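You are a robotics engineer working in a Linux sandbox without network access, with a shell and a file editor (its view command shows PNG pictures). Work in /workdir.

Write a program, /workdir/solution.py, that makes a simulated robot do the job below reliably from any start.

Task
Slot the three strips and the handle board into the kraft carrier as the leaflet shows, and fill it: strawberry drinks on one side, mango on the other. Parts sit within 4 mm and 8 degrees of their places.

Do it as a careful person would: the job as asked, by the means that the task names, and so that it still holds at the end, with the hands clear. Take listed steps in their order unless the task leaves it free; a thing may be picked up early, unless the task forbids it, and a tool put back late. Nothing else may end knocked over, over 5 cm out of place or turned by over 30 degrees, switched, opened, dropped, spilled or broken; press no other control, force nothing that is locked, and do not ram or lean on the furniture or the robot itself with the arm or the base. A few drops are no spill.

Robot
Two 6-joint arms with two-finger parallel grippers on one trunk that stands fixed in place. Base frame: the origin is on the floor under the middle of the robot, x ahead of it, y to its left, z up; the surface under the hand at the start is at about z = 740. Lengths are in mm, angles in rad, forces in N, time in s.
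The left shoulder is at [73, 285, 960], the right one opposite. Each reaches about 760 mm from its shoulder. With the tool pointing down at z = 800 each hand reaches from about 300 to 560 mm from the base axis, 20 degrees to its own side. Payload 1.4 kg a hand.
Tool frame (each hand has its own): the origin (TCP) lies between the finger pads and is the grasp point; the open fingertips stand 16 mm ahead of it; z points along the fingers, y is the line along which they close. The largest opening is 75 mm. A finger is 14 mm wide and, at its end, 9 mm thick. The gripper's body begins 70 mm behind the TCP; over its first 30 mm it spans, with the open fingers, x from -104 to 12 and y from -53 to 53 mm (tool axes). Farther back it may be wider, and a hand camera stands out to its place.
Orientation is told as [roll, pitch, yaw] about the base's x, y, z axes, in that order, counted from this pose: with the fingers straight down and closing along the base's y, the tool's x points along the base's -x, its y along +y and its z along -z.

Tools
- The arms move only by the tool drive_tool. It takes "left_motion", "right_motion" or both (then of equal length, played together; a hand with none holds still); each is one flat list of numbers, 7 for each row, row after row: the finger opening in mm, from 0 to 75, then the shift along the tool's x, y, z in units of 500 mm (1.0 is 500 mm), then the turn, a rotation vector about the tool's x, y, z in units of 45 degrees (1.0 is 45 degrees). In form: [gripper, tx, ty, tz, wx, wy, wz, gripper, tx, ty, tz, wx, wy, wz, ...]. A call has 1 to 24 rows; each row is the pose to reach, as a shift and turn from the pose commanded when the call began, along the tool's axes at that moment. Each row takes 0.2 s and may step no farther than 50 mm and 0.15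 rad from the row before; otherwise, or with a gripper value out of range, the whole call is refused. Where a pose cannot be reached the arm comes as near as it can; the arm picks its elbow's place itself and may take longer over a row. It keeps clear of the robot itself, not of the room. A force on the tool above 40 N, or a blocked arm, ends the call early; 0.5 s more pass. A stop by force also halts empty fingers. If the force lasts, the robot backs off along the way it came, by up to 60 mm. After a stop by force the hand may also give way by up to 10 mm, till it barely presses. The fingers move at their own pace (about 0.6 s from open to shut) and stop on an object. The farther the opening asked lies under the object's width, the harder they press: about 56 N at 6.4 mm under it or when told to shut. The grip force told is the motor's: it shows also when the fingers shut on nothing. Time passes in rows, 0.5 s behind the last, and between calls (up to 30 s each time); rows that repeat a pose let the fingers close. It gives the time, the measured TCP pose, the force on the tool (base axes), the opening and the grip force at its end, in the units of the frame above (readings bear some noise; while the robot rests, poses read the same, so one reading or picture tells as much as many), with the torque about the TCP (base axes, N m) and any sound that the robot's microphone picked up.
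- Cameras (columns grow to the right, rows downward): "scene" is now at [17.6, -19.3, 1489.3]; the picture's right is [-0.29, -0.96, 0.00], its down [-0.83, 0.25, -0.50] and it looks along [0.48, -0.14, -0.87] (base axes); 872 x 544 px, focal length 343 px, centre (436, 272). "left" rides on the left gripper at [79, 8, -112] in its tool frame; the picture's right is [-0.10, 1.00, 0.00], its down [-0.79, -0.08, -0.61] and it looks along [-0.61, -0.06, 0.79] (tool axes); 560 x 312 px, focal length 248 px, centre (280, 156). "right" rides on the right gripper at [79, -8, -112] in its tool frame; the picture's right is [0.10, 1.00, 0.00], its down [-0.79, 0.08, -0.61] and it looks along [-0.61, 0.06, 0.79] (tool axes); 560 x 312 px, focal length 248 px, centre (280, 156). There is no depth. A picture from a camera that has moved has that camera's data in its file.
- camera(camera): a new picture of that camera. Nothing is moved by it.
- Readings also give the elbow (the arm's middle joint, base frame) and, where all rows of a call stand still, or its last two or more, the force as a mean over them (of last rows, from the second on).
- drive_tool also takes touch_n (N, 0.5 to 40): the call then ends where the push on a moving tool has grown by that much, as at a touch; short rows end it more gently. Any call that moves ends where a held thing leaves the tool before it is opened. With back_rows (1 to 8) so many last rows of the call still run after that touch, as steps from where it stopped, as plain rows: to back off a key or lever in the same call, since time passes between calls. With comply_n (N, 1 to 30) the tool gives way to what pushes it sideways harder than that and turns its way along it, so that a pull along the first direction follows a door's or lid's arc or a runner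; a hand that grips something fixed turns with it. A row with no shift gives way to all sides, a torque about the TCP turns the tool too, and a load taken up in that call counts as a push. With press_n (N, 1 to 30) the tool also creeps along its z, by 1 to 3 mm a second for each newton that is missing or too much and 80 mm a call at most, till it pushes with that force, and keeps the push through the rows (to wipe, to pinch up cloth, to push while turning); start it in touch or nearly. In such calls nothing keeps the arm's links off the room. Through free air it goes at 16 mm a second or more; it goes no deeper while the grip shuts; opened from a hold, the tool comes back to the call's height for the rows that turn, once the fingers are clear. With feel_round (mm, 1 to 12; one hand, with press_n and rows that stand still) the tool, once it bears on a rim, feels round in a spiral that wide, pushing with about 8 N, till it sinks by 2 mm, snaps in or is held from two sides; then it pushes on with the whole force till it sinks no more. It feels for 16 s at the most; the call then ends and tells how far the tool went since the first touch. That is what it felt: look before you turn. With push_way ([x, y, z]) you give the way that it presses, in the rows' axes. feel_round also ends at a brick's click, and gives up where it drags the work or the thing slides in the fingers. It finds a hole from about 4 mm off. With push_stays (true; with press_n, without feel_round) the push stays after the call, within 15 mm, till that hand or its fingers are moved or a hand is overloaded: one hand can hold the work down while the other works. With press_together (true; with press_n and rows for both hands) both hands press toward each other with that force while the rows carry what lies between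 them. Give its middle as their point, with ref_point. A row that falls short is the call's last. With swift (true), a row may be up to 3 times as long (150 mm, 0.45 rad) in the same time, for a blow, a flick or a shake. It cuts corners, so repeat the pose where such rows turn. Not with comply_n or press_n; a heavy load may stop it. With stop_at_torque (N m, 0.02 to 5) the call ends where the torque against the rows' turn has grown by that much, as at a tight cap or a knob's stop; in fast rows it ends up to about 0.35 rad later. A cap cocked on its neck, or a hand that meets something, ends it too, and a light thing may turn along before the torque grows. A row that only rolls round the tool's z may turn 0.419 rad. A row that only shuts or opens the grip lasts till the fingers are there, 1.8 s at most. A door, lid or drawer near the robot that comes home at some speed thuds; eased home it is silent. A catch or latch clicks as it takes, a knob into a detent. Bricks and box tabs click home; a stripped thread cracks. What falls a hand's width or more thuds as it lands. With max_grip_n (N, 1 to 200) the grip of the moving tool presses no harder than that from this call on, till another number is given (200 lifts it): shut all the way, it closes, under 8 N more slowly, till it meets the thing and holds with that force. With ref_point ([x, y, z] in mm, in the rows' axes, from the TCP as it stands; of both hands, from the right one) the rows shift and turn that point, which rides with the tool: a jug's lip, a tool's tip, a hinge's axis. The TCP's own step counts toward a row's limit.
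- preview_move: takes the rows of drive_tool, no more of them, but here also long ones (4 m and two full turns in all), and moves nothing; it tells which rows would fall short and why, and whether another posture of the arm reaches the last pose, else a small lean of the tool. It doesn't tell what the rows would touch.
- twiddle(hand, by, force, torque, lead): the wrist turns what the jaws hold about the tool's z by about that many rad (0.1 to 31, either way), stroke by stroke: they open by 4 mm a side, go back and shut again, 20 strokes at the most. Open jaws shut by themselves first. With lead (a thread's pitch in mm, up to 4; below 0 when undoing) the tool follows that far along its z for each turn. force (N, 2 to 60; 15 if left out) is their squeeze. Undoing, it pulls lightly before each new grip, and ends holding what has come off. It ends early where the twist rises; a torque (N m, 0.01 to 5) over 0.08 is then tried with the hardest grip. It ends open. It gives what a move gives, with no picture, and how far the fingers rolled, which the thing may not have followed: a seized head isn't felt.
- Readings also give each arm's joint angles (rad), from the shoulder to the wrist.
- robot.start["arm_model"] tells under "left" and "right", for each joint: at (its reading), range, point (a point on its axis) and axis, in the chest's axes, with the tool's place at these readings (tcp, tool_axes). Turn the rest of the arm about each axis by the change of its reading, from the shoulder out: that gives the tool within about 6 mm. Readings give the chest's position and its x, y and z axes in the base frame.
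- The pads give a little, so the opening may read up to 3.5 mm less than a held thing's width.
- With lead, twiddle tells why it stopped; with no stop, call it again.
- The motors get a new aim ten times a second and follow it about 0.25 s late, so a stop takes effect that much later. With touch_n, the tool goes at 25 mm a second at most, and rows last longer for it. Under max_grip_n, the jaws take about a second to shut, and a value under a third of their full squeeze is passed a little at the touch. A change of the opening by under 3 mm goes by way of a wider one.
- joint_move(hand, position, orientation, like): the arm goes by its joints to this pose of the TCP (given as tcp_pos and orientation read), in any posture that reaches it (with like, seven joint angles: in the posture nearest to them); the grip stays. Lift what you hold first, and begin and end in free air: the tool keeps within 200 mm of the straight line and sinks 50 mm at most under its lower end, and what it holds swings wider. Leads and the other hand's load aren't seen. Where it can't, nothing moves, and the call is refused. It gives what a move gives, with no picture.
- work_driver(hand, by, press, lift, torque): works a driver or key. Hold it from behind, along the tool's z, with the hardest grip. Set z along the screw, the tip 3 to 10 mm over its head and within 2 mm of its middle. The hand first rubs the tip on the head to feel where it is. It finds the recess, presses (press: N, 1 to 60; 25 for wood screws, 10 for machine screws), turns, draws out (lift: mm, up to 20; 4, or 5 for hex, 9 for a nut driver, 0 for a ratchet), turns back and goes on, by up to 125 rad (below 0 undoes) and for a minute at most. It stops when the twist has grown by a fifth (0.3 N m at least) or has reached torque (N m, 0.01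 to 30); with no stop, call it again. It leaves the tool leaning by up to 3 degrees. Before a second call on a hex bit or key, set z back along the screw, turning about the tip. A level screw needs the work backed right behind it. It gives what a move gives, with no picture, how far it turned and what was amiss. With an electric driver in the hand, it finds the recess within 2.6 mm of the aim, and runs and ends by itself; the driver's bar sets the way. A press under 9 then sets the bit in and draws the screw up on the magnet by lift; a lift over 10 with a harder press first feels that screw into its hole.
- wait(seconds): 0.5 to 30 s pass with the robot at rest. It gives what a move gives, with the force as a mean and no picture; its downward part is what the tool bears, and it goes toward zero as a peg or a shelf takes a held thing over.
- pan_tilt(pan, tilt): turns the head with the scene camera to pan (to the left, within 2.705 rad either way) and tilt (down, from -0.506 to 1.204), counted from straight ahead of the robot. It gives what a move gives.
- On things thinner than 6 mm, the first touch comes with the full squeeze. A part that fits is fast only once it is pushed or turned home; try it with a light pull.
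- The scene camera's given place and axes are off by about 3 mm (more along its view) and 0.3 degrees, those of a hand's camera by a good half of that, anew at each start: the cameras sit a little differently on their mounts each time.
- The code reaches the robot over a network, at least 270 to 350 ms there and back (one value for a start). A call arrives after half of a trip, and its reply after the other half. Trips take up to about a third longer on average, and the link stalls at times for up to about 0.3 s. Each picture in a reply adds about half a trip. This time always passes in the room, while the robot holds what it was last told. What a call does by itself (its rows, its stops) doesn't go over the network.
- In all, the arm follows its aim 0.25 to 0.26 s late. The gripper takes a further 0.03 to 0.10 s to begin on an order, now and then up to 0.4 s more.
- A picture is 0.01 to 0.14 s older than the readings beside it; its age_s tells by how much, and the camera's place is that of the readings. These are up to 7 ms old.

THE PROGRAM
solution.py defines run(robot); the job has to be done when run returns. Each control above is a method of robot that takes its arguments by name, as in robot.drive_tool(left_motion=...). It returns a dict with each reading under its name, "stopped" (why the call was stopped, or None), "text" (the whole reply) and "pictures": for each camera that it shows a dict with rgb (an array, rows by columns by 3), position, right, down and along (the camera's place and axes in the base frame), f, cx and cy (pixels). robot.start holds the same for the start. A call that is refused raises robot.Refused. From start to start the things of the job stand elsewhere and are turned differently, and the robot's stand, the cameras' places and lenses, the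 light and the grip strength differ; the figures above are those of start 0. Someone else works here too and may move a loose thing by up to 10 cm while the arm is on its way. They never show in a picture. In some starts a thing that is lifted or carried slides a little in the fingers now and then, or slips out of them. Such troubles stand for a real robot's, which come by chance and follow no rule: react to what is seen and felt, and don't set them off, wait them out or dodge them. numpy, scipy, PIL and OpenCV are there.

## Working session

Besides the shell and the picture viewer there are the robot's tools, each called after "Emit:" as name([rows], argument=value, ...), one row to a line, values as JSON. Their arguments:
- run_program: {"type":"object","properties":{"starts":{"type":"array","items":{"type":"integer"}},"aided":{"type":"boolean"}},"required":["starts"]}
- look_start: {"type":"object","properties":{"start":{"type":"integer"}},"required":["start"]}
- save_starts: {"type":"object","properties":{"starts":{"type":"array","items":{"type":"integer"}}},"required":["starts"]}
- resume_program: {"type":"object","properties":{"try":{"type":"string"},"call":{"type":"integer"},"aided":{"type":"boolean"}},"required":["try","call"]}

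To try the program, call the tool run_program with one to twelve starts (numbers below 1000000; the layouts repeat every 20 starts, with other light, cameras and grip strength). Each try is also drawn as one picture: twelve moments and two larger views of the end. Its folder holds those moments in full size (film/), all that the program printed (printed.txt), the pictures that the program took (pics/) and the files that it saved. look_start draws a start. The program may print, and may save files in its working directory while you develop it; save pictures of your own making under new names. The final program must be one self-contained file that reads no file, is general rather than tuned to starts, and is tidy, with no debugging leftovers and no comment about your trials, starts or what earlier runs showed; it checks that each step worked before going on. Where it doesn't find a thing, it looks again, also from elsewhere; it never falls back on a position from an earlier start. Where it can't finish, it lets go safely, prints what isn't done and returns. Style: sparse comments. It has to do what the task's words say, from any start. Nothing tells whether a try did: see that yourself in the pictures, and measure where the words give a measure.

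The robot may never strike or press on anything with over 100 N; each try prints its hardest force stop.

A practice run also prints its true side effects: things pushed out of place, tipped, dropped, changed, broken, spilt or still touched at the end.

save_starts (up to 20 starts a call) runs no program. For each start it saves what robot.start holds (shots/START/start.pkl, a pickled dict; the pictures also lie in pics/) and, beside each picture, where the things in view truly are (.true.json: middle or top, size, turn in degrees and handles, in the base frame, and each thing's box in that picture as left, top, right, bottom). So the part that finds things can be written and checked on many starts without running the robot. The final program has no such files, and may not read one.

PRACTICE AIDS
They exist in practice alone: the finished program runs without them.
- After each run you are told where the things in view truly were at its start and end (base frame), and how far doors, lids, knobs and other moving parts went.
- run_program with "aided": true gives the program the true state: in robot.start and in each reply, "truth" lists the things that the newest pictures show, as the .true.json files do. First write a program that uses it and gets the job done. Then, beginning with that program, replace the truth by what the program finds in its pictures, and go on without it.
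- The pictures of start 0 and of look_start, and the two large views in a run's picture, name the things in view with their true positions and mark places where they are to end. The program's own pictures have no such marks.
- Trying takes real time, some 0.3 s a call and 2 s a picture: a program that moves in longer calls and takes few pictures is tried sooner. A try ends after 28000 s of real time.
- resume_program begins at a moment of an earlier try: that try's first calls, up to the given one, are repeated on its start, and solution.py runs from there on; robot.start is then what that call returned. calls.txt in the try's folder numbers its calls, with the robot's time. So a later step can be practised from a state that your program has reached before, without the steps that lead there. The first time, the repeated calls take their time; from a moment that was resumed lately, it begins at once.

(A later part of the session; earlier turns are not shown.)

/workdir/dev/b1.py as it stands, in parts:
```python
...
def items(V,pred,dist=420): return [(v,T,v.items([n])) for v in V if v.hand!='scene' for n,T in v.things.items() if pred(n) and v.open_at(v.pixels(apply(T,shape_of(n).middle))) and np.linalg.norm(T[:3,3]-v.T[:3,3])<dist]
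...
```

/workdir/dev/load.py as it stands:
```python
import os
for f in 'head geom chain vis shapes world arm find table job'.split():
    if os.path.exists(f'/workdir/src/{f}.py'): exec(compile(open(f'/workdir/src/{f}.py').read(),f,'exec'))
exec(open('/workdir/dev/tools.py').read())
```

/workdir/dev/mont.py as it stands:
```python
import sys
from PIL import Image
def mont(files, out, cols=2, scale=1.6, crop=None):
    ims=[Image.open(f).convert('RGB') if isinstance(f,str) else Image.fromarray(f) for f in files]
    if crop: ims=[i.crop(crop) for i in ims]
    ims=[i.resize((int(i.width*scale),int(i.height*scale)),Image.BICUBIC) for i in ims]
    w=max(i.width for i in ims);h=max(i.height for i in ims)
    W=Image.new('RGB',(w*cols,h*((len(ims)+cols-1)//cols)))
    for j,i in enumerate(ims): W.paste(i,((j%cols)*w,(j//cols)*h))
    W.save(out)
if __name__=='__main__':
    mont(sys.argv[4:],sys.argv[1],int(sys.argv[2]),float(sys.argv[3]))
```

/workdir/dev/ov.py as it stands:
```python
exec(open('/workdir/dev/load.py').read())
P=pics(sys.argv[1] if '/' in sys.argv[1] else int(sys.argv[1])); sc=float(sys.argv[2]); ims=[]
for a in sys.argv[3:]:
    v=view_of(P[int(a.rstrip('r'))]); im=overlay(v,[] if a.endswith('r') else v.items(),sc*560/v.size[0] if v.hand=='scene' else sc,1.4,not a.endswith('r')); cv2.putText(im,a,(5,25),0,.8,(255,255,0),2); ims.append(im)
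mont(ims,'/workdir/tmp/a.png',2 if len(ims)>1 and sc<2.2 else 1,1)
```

View /workdir/tmp/a.png

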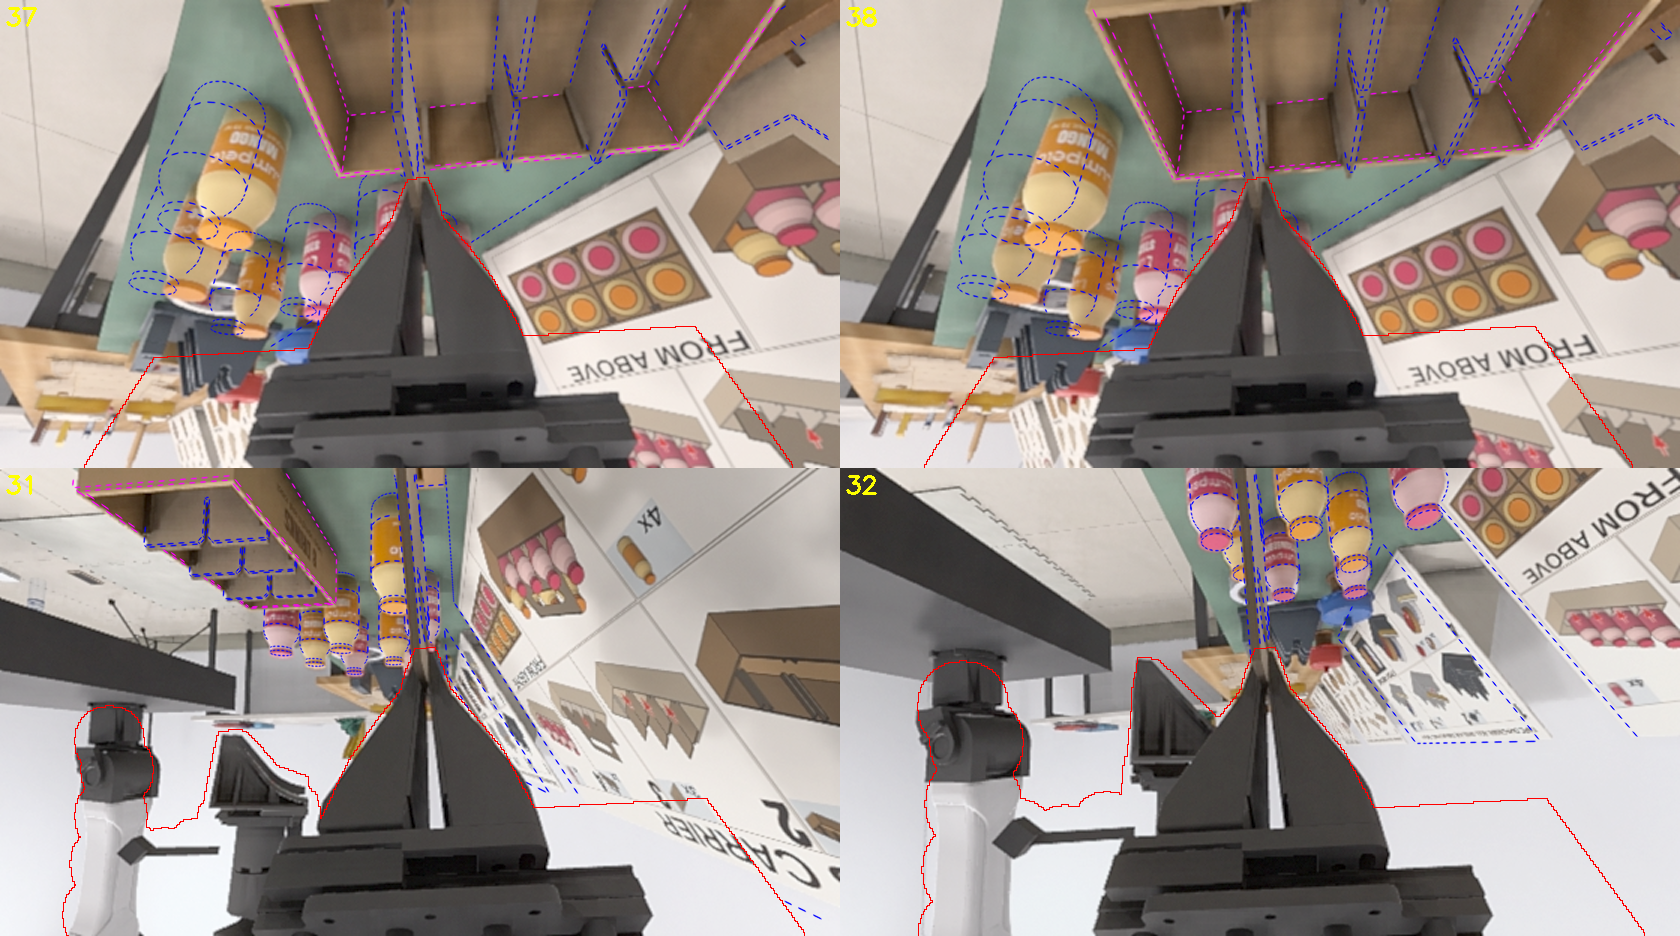

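```bash
cd /workdir; grep -n -E "look|carrier|rack |====|travel" runs/013_start4/trace.txt | sed -n 1,120p | cut -c1-110 | awk '/look/{printf "\n%s",$0;next}{printf " | %s",$0}' | sed -E 's/[0-9]+: +//g' | cut -c1-210; cat dev/tools.py
```

```text
 | travel left [235. 410. 985.] yaw 23 tilt 6 miss 0.9 | travel right [ 235. -410.  985.] yaw -23 tilt 6 miss 0.6
look 0 scene call 3 | carrier ok 0.84/91 0.85/91 [-0.47 0.72 -2.83 | -0.0 0.0 -0.0] | rack ok 0.72/88 0.72/88 [-0.01 -0.06 1.12 | 0.1 0.0 0.0] | travel right [342.1  25.7 907.7] yaw -17 tilt 6 miss 2.9
look 1 right call 5 | carrier ok 0.78/190 0.84/191 0.84/190 [1.28 25.68 6.88 | 2.2 -3.8 5.9] | rack ok 0.79/26 0.81/25 [-7.19 -8.32 -0.90 | 0.1 -0.2 3.9] | travel right [ 235. -410.  985.] yaw -23 tilt 6 miss 2
look 2 left call 9 | carrier ok 0.57/168 0.57/167 0.57/165 [11.10 -8.20 -0.53 | -0.4 -0.6 -2.5] | 31:==== PICK strip0 right [319.5  90.5 744. ] | travel left [235. 410. 985.] yaw 23 tilt 6 miss 1.6 | travel rig
look 3 right call 14 | rack ok 0.23/185 0.76/185 0.77/185 [-2.68 15.00 4.32 | 0.3 -0.7 0.0]
look 4 right call 17 | rack ok 0.71/231 0.71/231 0.71/231 [1.67 2.05 -0.06 | 0.1 -0.1 -0.3]
look 5 right call 21 | 52:==== INSERT strip0 right [-43.   0.   4.] | travel right [410.9 -54.3 899.5] yaw 134 tilt 9 miss 0.5
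look 6 right call 23 | carrier ok 0.87/155 0.86/155 [1.51 -3.72 -2.24 | -0.4 -0.3 0.1]
look 7 right call 26 | carrier ok 0.83/260 0.83/260 [-0.53 -1.70 -0.28 | -0.1 -0.0 0.1]
look 8 right call 34 | carrier ok 0.83/292 0.83/292 0.83/292 [2.47 0.31 -0.72 | -0.0 -0.2 0.2] | 79:==== PICK strip1 right [380.8  95.6 744.1] | travel right [381.2 105.6 850.1] yaw 90 tilt 15 miss 1.1
look 9 right call 36 | rack ok 0.65/144 0.64/145 0.65/144 [-1.24 1.44 1.78 | 0.2 0.1 0.0]
look 10 right call 40 | rack ok 0.70/160 0.70/161 [-0.03 0.71 0.90 | 0.2 0.0 0.0]
look 11 right call 46 | 100:==== INSERT strip1 right [0. 0. 4.] | travel right [379.4 -84.  894.9] yaw 134 tilt 14 miss 15.8
look 12 right call 48 | carrier ok 0.84/166 0.84/166 0.84/166 [2.53 -1.03 -2.30 | -0.2 -0.5 0.0] | travel left [507.3  54.5 896.7] yaw -78 tilt 43 miss 2.3
look 13 left call 51 | carrier ok 0.52/155 0.66/149 0.66/148 [9.74 2.81 -3.11 | 0.7 0.7 0.3]
look 14 right call 53 | carrier ok 0.78/305 0.78/305 0.78/305 [-9.23 -2.90 -0.86 | -0.2 -0.2 -0.4]
look 15 right call 57 | carrier ok 0.78/291 0.78/291 [0.06 0.06 -0.07 | -0.0 -0.0 0.0]
look 16 right call 61 | carrier ok 0.78/296 0.78/296 [0.50 0.47 -0.08 | 0.0 -0.1 -0.1]
look 17 right call 65 | carrier ok 0.78/298 0.79/298 [-0.27 -0.29 -0.23 | -0.1 0.0 0.0]
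look 18 right call 71 | carrier ok 0.70/414 0.70/413 0.70/413 [-0.31 -0.04 -0.53 | -0.1 -0.1 -0.2]
look 19 left call 73 | carrier ok 0.63/147 0.67/146 0.67/146 [9.11 4.61 0.16 | 0.2 0.1 0.6]
look 20 right call 77 | carrier ok 0.28/296 0.75/295 0.75/295 [-6.46 -2.84 -0.19 | -0.0 -0.2 -0.7]
look 21 right call 80 | carrier ok 0.75/293 0.75/293 [0.19 -0.39 -0.00 | -0.0 -0.1 0.0]
look 22 right call 86 | carrier ok 0.67/417 0.67/417 0.67/417 [-2.73 -0.10 -0.30 | -0.1 -0.0 0.1]
look 23 left call 88 | carrier ok 0.67/146 0.67/145 [3.45 1.69 0.15 | 0.0 -0.0 0.8]
look 24 right call 92 | carrier ok 0.70/291 0.72/291 [-1.20 -0.87 -0.89 | -0.1 -0.0 0.1]
look 25 right call 96 | carrier ok 0.69/293 0.69/293 [-0.43 -0.28 0.08 | -0.0 -0.0 0.0]
look 26 right call 100 | carrier ok 0.70/292 0.71/292 [-0.19 0.02 0.05 | 0.0 -0.0 0.0]
look 27 right call 103 | carrier ok 0.72/279 0.72/279 [-0.11 0.04 -0.30 | 0.0 -0.1 -0.0]
look 28 right call 111 | carrier ok 0.71/325 0.72/325 0.72/325 [1.49 0.08 -0.92 | -0.1 -0.0 -0.1] | 229:==== PICK strip2 left [427.2  95.2 744.1] | travel right [ 235. -410.  985.] yaw -23 tilt 6 miss 2.7 | tra
look 29 left call 115 | rack ok 0.52/98 0.66/110 0.66/110 [7.34 -5.43 -1.21 | 0.0 -0.1 0.5]
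look 30 left call 117 | rack ok 0.68/120 0.69/120 [0.41 0.04 -0.84 | 0.0 0.1 -0.0]
look 31 left call 121 | 251:==== INSERT strip2 left [43.  0.  4.] | travel left [ 365.2 -128.1  897.3] yaw -45 tilt 20 miss 1.5
look 32 left call 123 | carrier ok 0.62/176 0.63/175 0.63/176 [3.98 0.80 2.98 | 0.2 -0.4 0.0] | travel right [ 255.1 -258.   920.7] yaw -23 tilt 5 miss 1.0
look 33 right call 126 | carrier ok 0.74/153 0.76/150 [2.84 -1.88 -6.12 | -0.0 -0.6 -0.1]
look 34 left call 130 | carrier ok 0.57/285 0.58/286 [0.56 0.59 0.68 | 0.0 -0.1 0.1]
look 35 left call 134 | carrier ok 0.57/290 0.57/288 [0.56 0.48 0.20 | 0.0 -0.0 -0.0]
look 36 left call 138 | carrier ok 0.58/301 0.58/301 [-1.71 0.19 0.03 | -0.1 -0.0 0.3]
look 37 left call 142 | carrier ok 0.57/286 0.57/286 [0.05 0.46 0.74 | 0.1 0.0 0.0]
look 38 left call 145 | carrier FAIL 0.40/303 0.42/304  | 295:TROUBLE the carrier is not where it was
look 39 scene call 146 | travel left [235. 410. 985.] yaw 23 tilt 6 miss 3.3 | travel right [ 235. -410.  985.] yaw -23 tilt 6 miss 5.4
look 40 scene call 151 | carrier ok 0.76/115 0.76/115 [0.05 0.00 -0.31 | 0.0 0.0 -0.0] | rack ok 0.85/44 0.85/44 [-0.03 0.09 -0.46 | -0.0 0.0 -0.0] | 313:==== INSERT strip2 left [43.  0.  4.] | travel left [ 35
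look 41 left call 154 | carrier ok 0.60/213 0.63/212 0.60/213 [-7.30 12.46 2.09 | 0.9 -0.2 0.6] | travel right [ 226.4 -208.4  899.9] yaw 117 tilt 2 miss 1.5
look 42 right call 158 | carrier ok 0.58/123 0.84/112 0.83/103 [-8.74 4.48 -2.71 | -0.0 -0.2 0.2]
look 43 left call 162 | carrier FAIL 0.38/329 0.57/328  | 328:TROUBLE the carrier is not where it was
look 44 scene call 163 | travel left [235. 410. 985.] yaw 23 tilt 6 miss 4.7 | travel right [ 235. -410.  985.] yaw -23 tilt 6 miss 1.6
look 45 scene call 170 | carrier ok 0.76/115 [7.19 -5.52 -0.08 | -0.0 0.0 0.0]
import sys,time,pickle,glob,json; sys.path.insert(0,'/workdir/dev')
from mont import mont
def rectify(view,T,xr,yr,sc=6,grid=10,gain=1.0):
    xs=np.arange(xr[0],xr[1],1/sc);ys=np.arange(yr[1],yr[0],-1/sc)
    P=np.stack([*np.meshgrid(xs,ys),np.zeros((len(ys),len(xs)))],-1)
    U=view.pixels(apply(T,P)).astype(np.float32)
    im=cv2.remap(view.rgb,U[...,0],U[...,1],cv2.INTER_CUBIC)
    im=np.clip(255*(im/255.)**(1/gain),0,255).astype(np.uint8)
    for x in np.arange(np.ceil(xr[0]/grid)*grid,xr[1],grid):
        cv2.putText(im,'%d'%x,(int((x-xr[0])*sc)-10,12),0,.4,(0,255,255))
        for y in np.arange(np.ceil(yr[0]/grid)*grid,yr[1],grid):
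            cv2.drawMarker(im,(int(round((x-xr[0])*sc)),int(round((yr[1]-y)*sc))),(0,0,255),cv2.MARKER_CROSS,7)
            cv2.putText(im,'%d'%y,(2,int((yr[1]-y)*sc)+4),0,.4,(0,255,255))
    return im
def overlay(view,items,sc=3,gain=1.0,mask=False):
    im=cv2.resize(view.rgb,None,fx=sc,fy=sc,interpolation=cv2.INTER_CUBIC)
    im=np.clip(255*(im/255.)**(1/gain),0,255).astype(np.uint8)
    if mask:
        m=cv2.resize(view.free,None,fx=sc,fy=sc,interpolation=cv2.INTER_NEAREST); im[cv2.morphologyEx(m,cv2.MORPH_GRADIENT,np.ones((2,2)))>0]=(255,0,0)
    for k,(shape,T) in enumerate(items):
        mid,half=view.marks(shape,T,[b for j,b in enumerate(items) if j!=k])
        for a,b in zip(view.pixels(apply(T,mid-half*.6)),view.pixels(apply(T,mid+half*.6))):
            cv2.line(im,tuple(np.int32(((a+.5)*sc-.5)*16)),tuple(np.int32(((b+.5)*sc-.5)*16)),(0,0,255) if shape is not CARRIER else (255,0,255),1,cv2.LINE_AA,4)
    return im
np.set_printoptions(suppress=True,precision=2,linewidth=170)
XZ=pose((0,0,0),turn(X*np.pi/2))
SH={'kraft drinks carrier':CARRIER,'cross strip':STRIP,'handle board':BOARD,'strawberry drink':BOTTLE,'mango drink':BOTTLE}
def truths(T):
    return [(SH[t['name']],flat(t['centre'][0],t['centre'][1],np.radians(t['yaw']),t['foot_top_z'][0])) for t in T if t['name'] in SH]
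def shape_of(n):
    return CARRIER if n=='carrier' else RACK if n=='rack' else STAND if n=='stand' else BOARD if n=='board' else STRIP if n.startswith('strip') else LEAFLET if n.startswith('leaf') else BOTTLE
def pics(run):
    run=glob.glob('/workdir/runs/%03d_start*'%run)[0] if isinstance(run,int) else run
    return pickle.load(open(run+'/pics.pkl','rb'))
def view_of(e):
    p=dict(e['pic'],rgb=cv2.imdecode(e['pic']['rgb'],1)); v=View(p); v.T=e['T']; v.free=np.unpackbits(e['free'])[:v.free.size].reshape(v.free.shape); v.things=dict(e['things']); v.arms=e['arms']; v.hand=e['hand']
    v.items=lambda but=():[(shape_of(n),T) for n,T in v.things.items() if n not in but]
    return v
```

```bash
cd /workdir; sed -n 14,32p runs/013_start4/trace.txt | cut -c1-120; python dev/ov.py runs/013_start4 1.6 1 2 13 29 && echo ok
```

```text
     m3 ok 0.88/44 0.88/44 [-0.14 0.32 0.02 | -0.0 0.0 0.0]
 travel right [342.1  25.7 907.7] yaw -17 tilt 6 miss 2.9
 look 1 right call 5
     fingers ok 0.93/68 0.93/68 [1.29 1.32 0.30 | 0.0 0.0 -0.1]
     carrier ok 0.78/190 0.84/191 0.84/190 [1.28 25.68 6.88 | 2.2 -3.8 5.9]
     rack ok 0.79/26 0.81/25 [-7.19 -8.32 -0.90 | 0.1 -0.2 3.9]
     stand ok 0.67/38 [-1.06 0.54 0.13 | 0.1 0.0 0.3]
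     strip1 FAIL 0.22/47 
     strip2 FAIL 0.21/45 
     board FAIL 0.25/70 
 travel right [ 235. -410.  985.] yaw -23 tilt 6 miss 2.1
 travel left [350.8  13.2 905.7] yaw -125 tilt 4 miss 3.0
 look 2 left call 9
     fingers ok 0.77/68 0.77/68 [0.42 0.14 -0.05 | -0.0 0.1 -0.0]
     carrier ok 0.57/168 0.57/167 0.57/165 [11.10 -8.20 -0.53 | -0.4 -0.6 -2.5]
     strip0 FAIL 0.20/35 
CHECKPOINT 9 time None cpu 9
==== PICK strip0 right [319.5  90.5 744. ]
 travel left [235. 410. 985.] yaw 23 tilt 6 miss 1.6
ok
```

View /workdir/tmp/a.png

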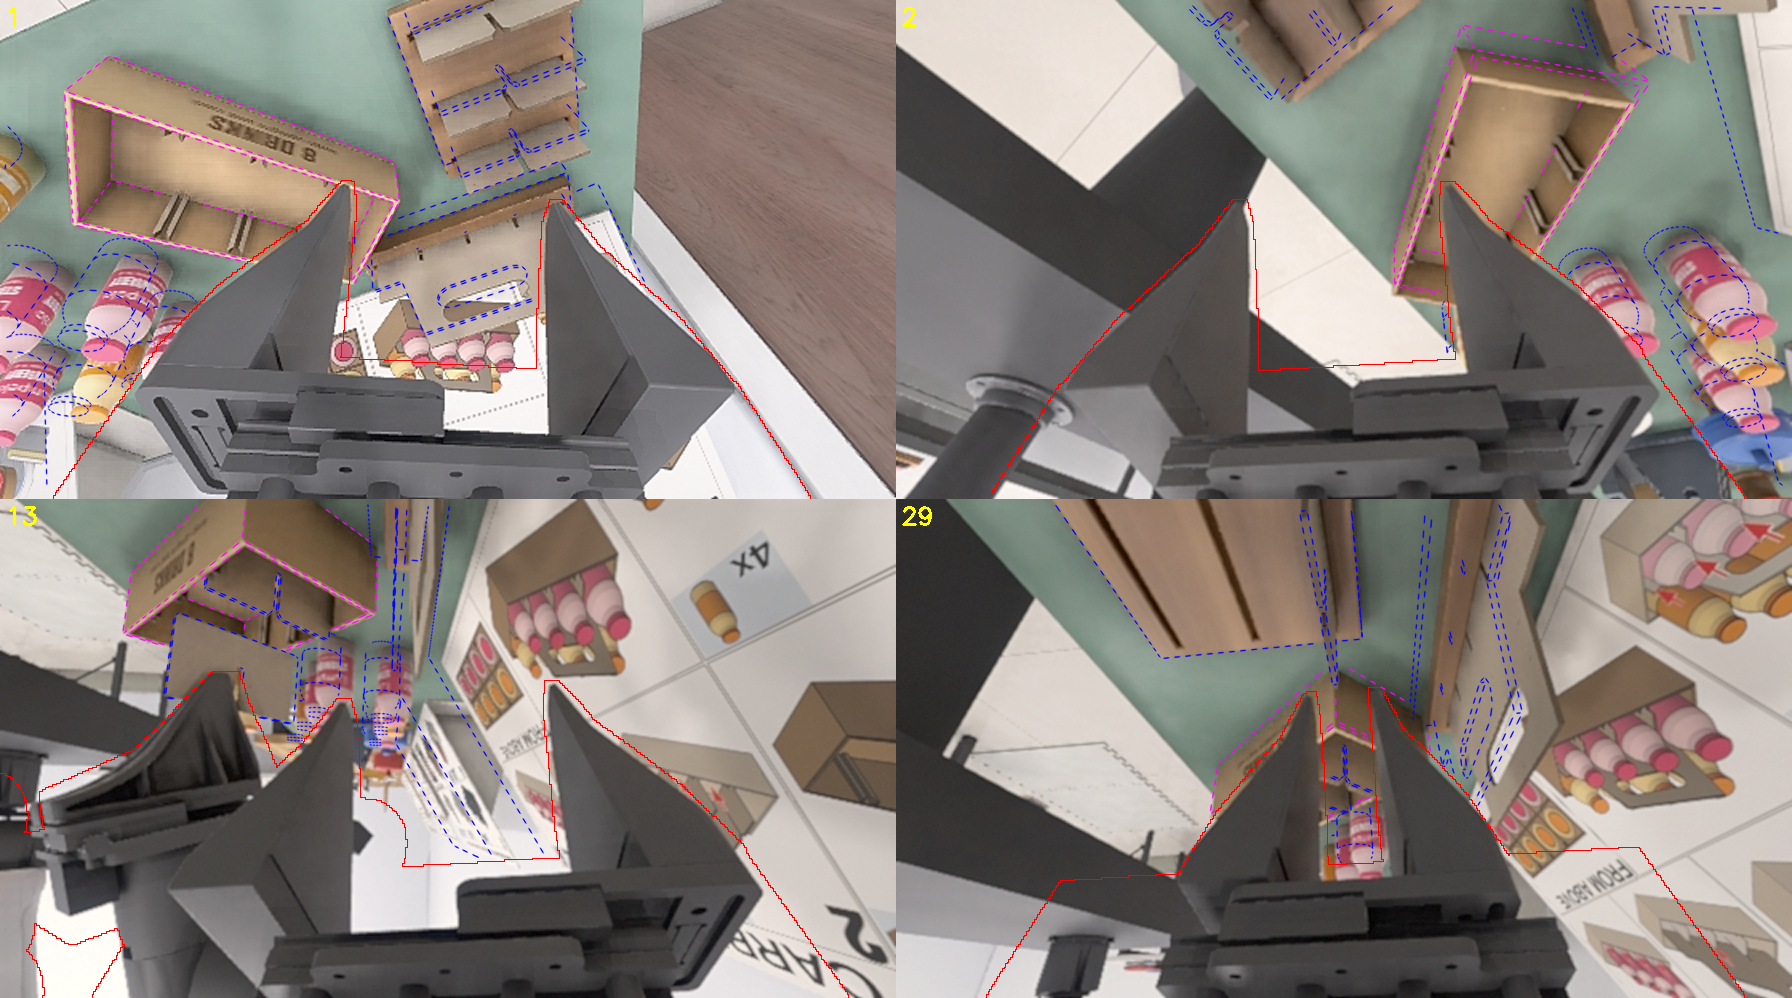

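```bash
cd /workdir; grep -h offset runs/01[013]_*/trace.txt runs/009*/trace.txt | cut -c1-70; for s in 2 3; do grep -n -B16 -m1 TROUBLE runs/013_start$s/trace.txt | cut -c1-130; done; ls runs/009_start0
```

```text
left offset [ -8.8  -1.    2.2  -0.7 -19.8  39.4] lash 2.2 band [ 4.3 
right offset [-25.8   2.    1.2  28.2   6.7 -74.9] lash -0.3 band [4.6
left offset [ -4.2  -1.3  11.6  -3.9 -26.1  45. ] lash 2.4 band [ 5.6 
right offset [-15.8   7.8  -7.3  39.9   9.6 -70.1] lash 3.0 band [4.4 
left offset [ -1.6  -7.9  10.  -38.8  -4.9  44.8] lash 1.4 friction [1
right offset [-11.6   0.7  -7.  -16.4 -12.9 -48.6] lash 0.1 friction [
left offset [ 10.3  -7.4   8.5 -17.5  38.3  35.9] lash 1.8 friction [1
right offset [-16.5   0.9  -1.4   8.4 -15.3  22.4] lash 2.2 friction [
left offset [  8.9  -0.8  -0.3 -35.1  -0.   60.8] lash 2.6 friction [1
right offset [-12.8 -27.7  20.8 -17.9  16.7   3.5] lash 1.8 friction [
left offset [-32.1  25.7 -42.3  23.4   4.5  22.5] lash 2.5 friction [1
right offset [-12.9   5.7 -10.9 -67.2 -30.3  77.7] lash 3.0 friction [
left offset [ -4.4   5.1  -7.5 -11.9   2.2   1.4] lash 1.8 friction [1
right offset [ 11.9 -14.1   2.1 -33.7  24.5   4.9] lash -0.5 friction 
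left offset [ 15.6   1.8  -6.7 -33.3   3.1  21.3] lash 1.7 friction [1
right offset [-55.6 -17.   12.9  18.2 -52.   11.4] lash 1.3 friction [
274-     m2 ok 0.90/77 [0.90 -0.72 0.01 | 0.0 -0.0 -0.0]
275-  slide right [ 362.6 -223.7  846.1] err [0.7 0.4 2. ] 0.3° F [0.2, 0.3, 1.0] w 42.2
276-  slide right [ 362.6 -223.7  846.1] err [ 1.  -0.6  0.8] 0.2° F [0.1, -0.2, 0.6] w 42.2
277-  slide right [ 362.6 -223.7  846.1] err [0.  1.2 0. ] 0.3° F [2.1, 1.1, -0.3] w 42.2
278- look 32 right call 122
279-     s0 ok 0.88/84 [-0.63 1.29 -0.15 | 0.1 0.1 0.1]
280-     strip2 FAIL 0.58/26 
281-     s1 ok 0.92/56 [-0.37 0.16 -0.06 | -0.0 0.0 0.1]
282-     m1 ok 0.87/84 [0.01 0.13 0.01 | -0.0 0.0 -0.0]
283-     m2 ok 0.88/77 [0.22 0.01 -0.06 | 0.0 0.0 -0.0]
284-  slide right [ 363.  -222.9  830. ] err [-0.7 -0.4  0.6] 0.3° F [-1.6, 0.3, 0.9] w 42.2
285-  jaws right 0 -> 22.5
286-  slide right [ 362.1 -223.2  905.5] err [-1.5 -0.3 -1.8] 0.4° F [-0.9, -0.2, -2.8] w 22.5
287- look 33 right call 126
288-     s0 ok 0.91/71 0.91/71 [0.20 -0.42 -0.17 | -0.5 0.3 -0.0]
289-CHECKPOINT 126 time None cpu 33
290:TROUBLE the hand does not reach the place for its part
343-     m2 ok 0.84/63 [-0.03 -0.21 0.01 | -0.0 -0.0 -0.0]
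344-  slide left [406.6  67.  846.1] err [ 1.  -1.6  1.5] 0.3° F [-0.2, -0.3, 0.8] w 42.3
345-  slide left [406.6  67.  846.1] err [-0.7  0.8 -1.2] 0.3° F [1.5, -0.7, 0.1] w 42.3
346-  slide left [406.6  67.  846.1] err [-0.4  0.  -0.6] 0.3° F [2.4, -1.8, -0.3] w 42.3
347- look 43 left call 153
348-     s3 ok 0.83/83 0.82/83 [-0.31 -1.00 0.28 | -0.1 -0.0 -0.1]
349-     strip2 ok 0.68/59 [-0.01 0.12 0.28 | 0.0 -0.0 0.0]
350-     board ok 0.81/100 [0.00 -0.09 0.19 | 0.1 0.1 -0.0]
351-     s1 ok 0.85/75 [-0.11 -0.03 0.19 | -0.0 0.0 -0.0]
352-     m1 ok 0.86/56 [-0.34 -0.05 -0.02 | -0.0 0.0 -0.0]
353-  slide left [406.6  67.  830. ] err [0.  0.4 0.5] 0.3° F [-0.5, 0.0, 0.7] w 42.3
354-  jaws left 0 -> 23.3
355-  slide left [406.3  67.4 903.9] err [-2.1  1.6 -3.6] 0.5° F [0.2, 0.8, -1.3] w 23.3
356- look 44 left call 157
357-     s3 ok 0.79/70 0.80/71 0.79/71 [-0.15 0.17 -0.59 | 0.3 0.2 -0.0]
358-CHECKPOINT 157 time None cpu 40
359:TROUBLE the hand does not reach the place for its part
calls.txt
film
film.png
log.pkl
pics
printed.txt
solution.pygrep: runs/009*/trace.txt: No such file or directory
```

```bash
cd /workdir; python - <<'E'
import pickle
L=pickle.load(open('runs/009_start0/log.pkl','rb'))
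print(type(L),len(L))
for e in L[:8]: print({k:(type(v).__name__) for k,v in e.items()} if isinstance(e,dict) else type(e))
E
ls runs/009_start0/pics; tail -25 runs/009_start0/solution.py
```

```text
<class 'list'> 2
{'stopped': 'NoneType', 'text': 'str', 'time': 'float', 'left_tcp_pos': 'list', 'left_orientation': 'list', 'left_wrist_force': 'list', 'left_moment': 'list', 'left_gripper_width': 'float', 'left_gripper_force': 'float', 'left_joint angles': 'list', 'left_elbow': 'list', 'right_tcp_pos': 'list', 'right_orientation': 'list', 'right_wrist_force': 'list', 'right_moment': 'list', 'right_gripper_width': 'float', 'right_gripper_force': 'float', 'right_joint angles': 'list', 'right_elbow': 'list', 'chest position': 'list', 'chest axes': 'list', 'head pan, tilt': 'list', 'truth': 'list', 'pictures': 'dict', 'arm_model': 'dict'}
{'stopped': 'NoneType', 'text': 'str', 'taken': 'str', 'truth': 'list', 'pictures': 'dict'}
000_left.json
000_left.png
000_right.json
000_right.png
000_scene.json
000_scene.png
004_scene.json
004_scene.png
        return self.follow(self.chain.solve(poses, self.q)[0], **options)

    def miss(self, goal, point=(0, 0, 0)):
        """How far the point of the hand, and things 40 mm round it, are from where the pose goal puts them."""
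        d = unstep(inverse(self.T @ pose(point)) @ goal @ pose(point))
        return np.hypot(np.linalg.norm(d[:3]), 40 * np.linalg.norm(d[3:]))

    def settle(self, goal, within=.7, tries=3, pace=25.0, point=(0, 0, 0)):
        for _ in range(tries):
            if self.miss(goal, point) < within or not self.slide(goal, pace):
                break

    def jaws(self, opening, **options):
        self.grip = float(opening)
        self.send(self.aim[None], **options)


import pickle
def run(robot):
    B=Belief(); A={h:Arm(robot,B,h) for h in('left','right')}; log=[robot.start]
    for a in A.values():
        q=a.solve(hand_pose((235,350*a.side,985),.3*a.side,.1))[0][0]
        print(a.follow(np.linspace(a.q,q,12)[1:]),a.T[:3,3])
    log.append(robot.camera(camera='scene'))
    pickle.dump(log,open('log.pkl','wb'))
```

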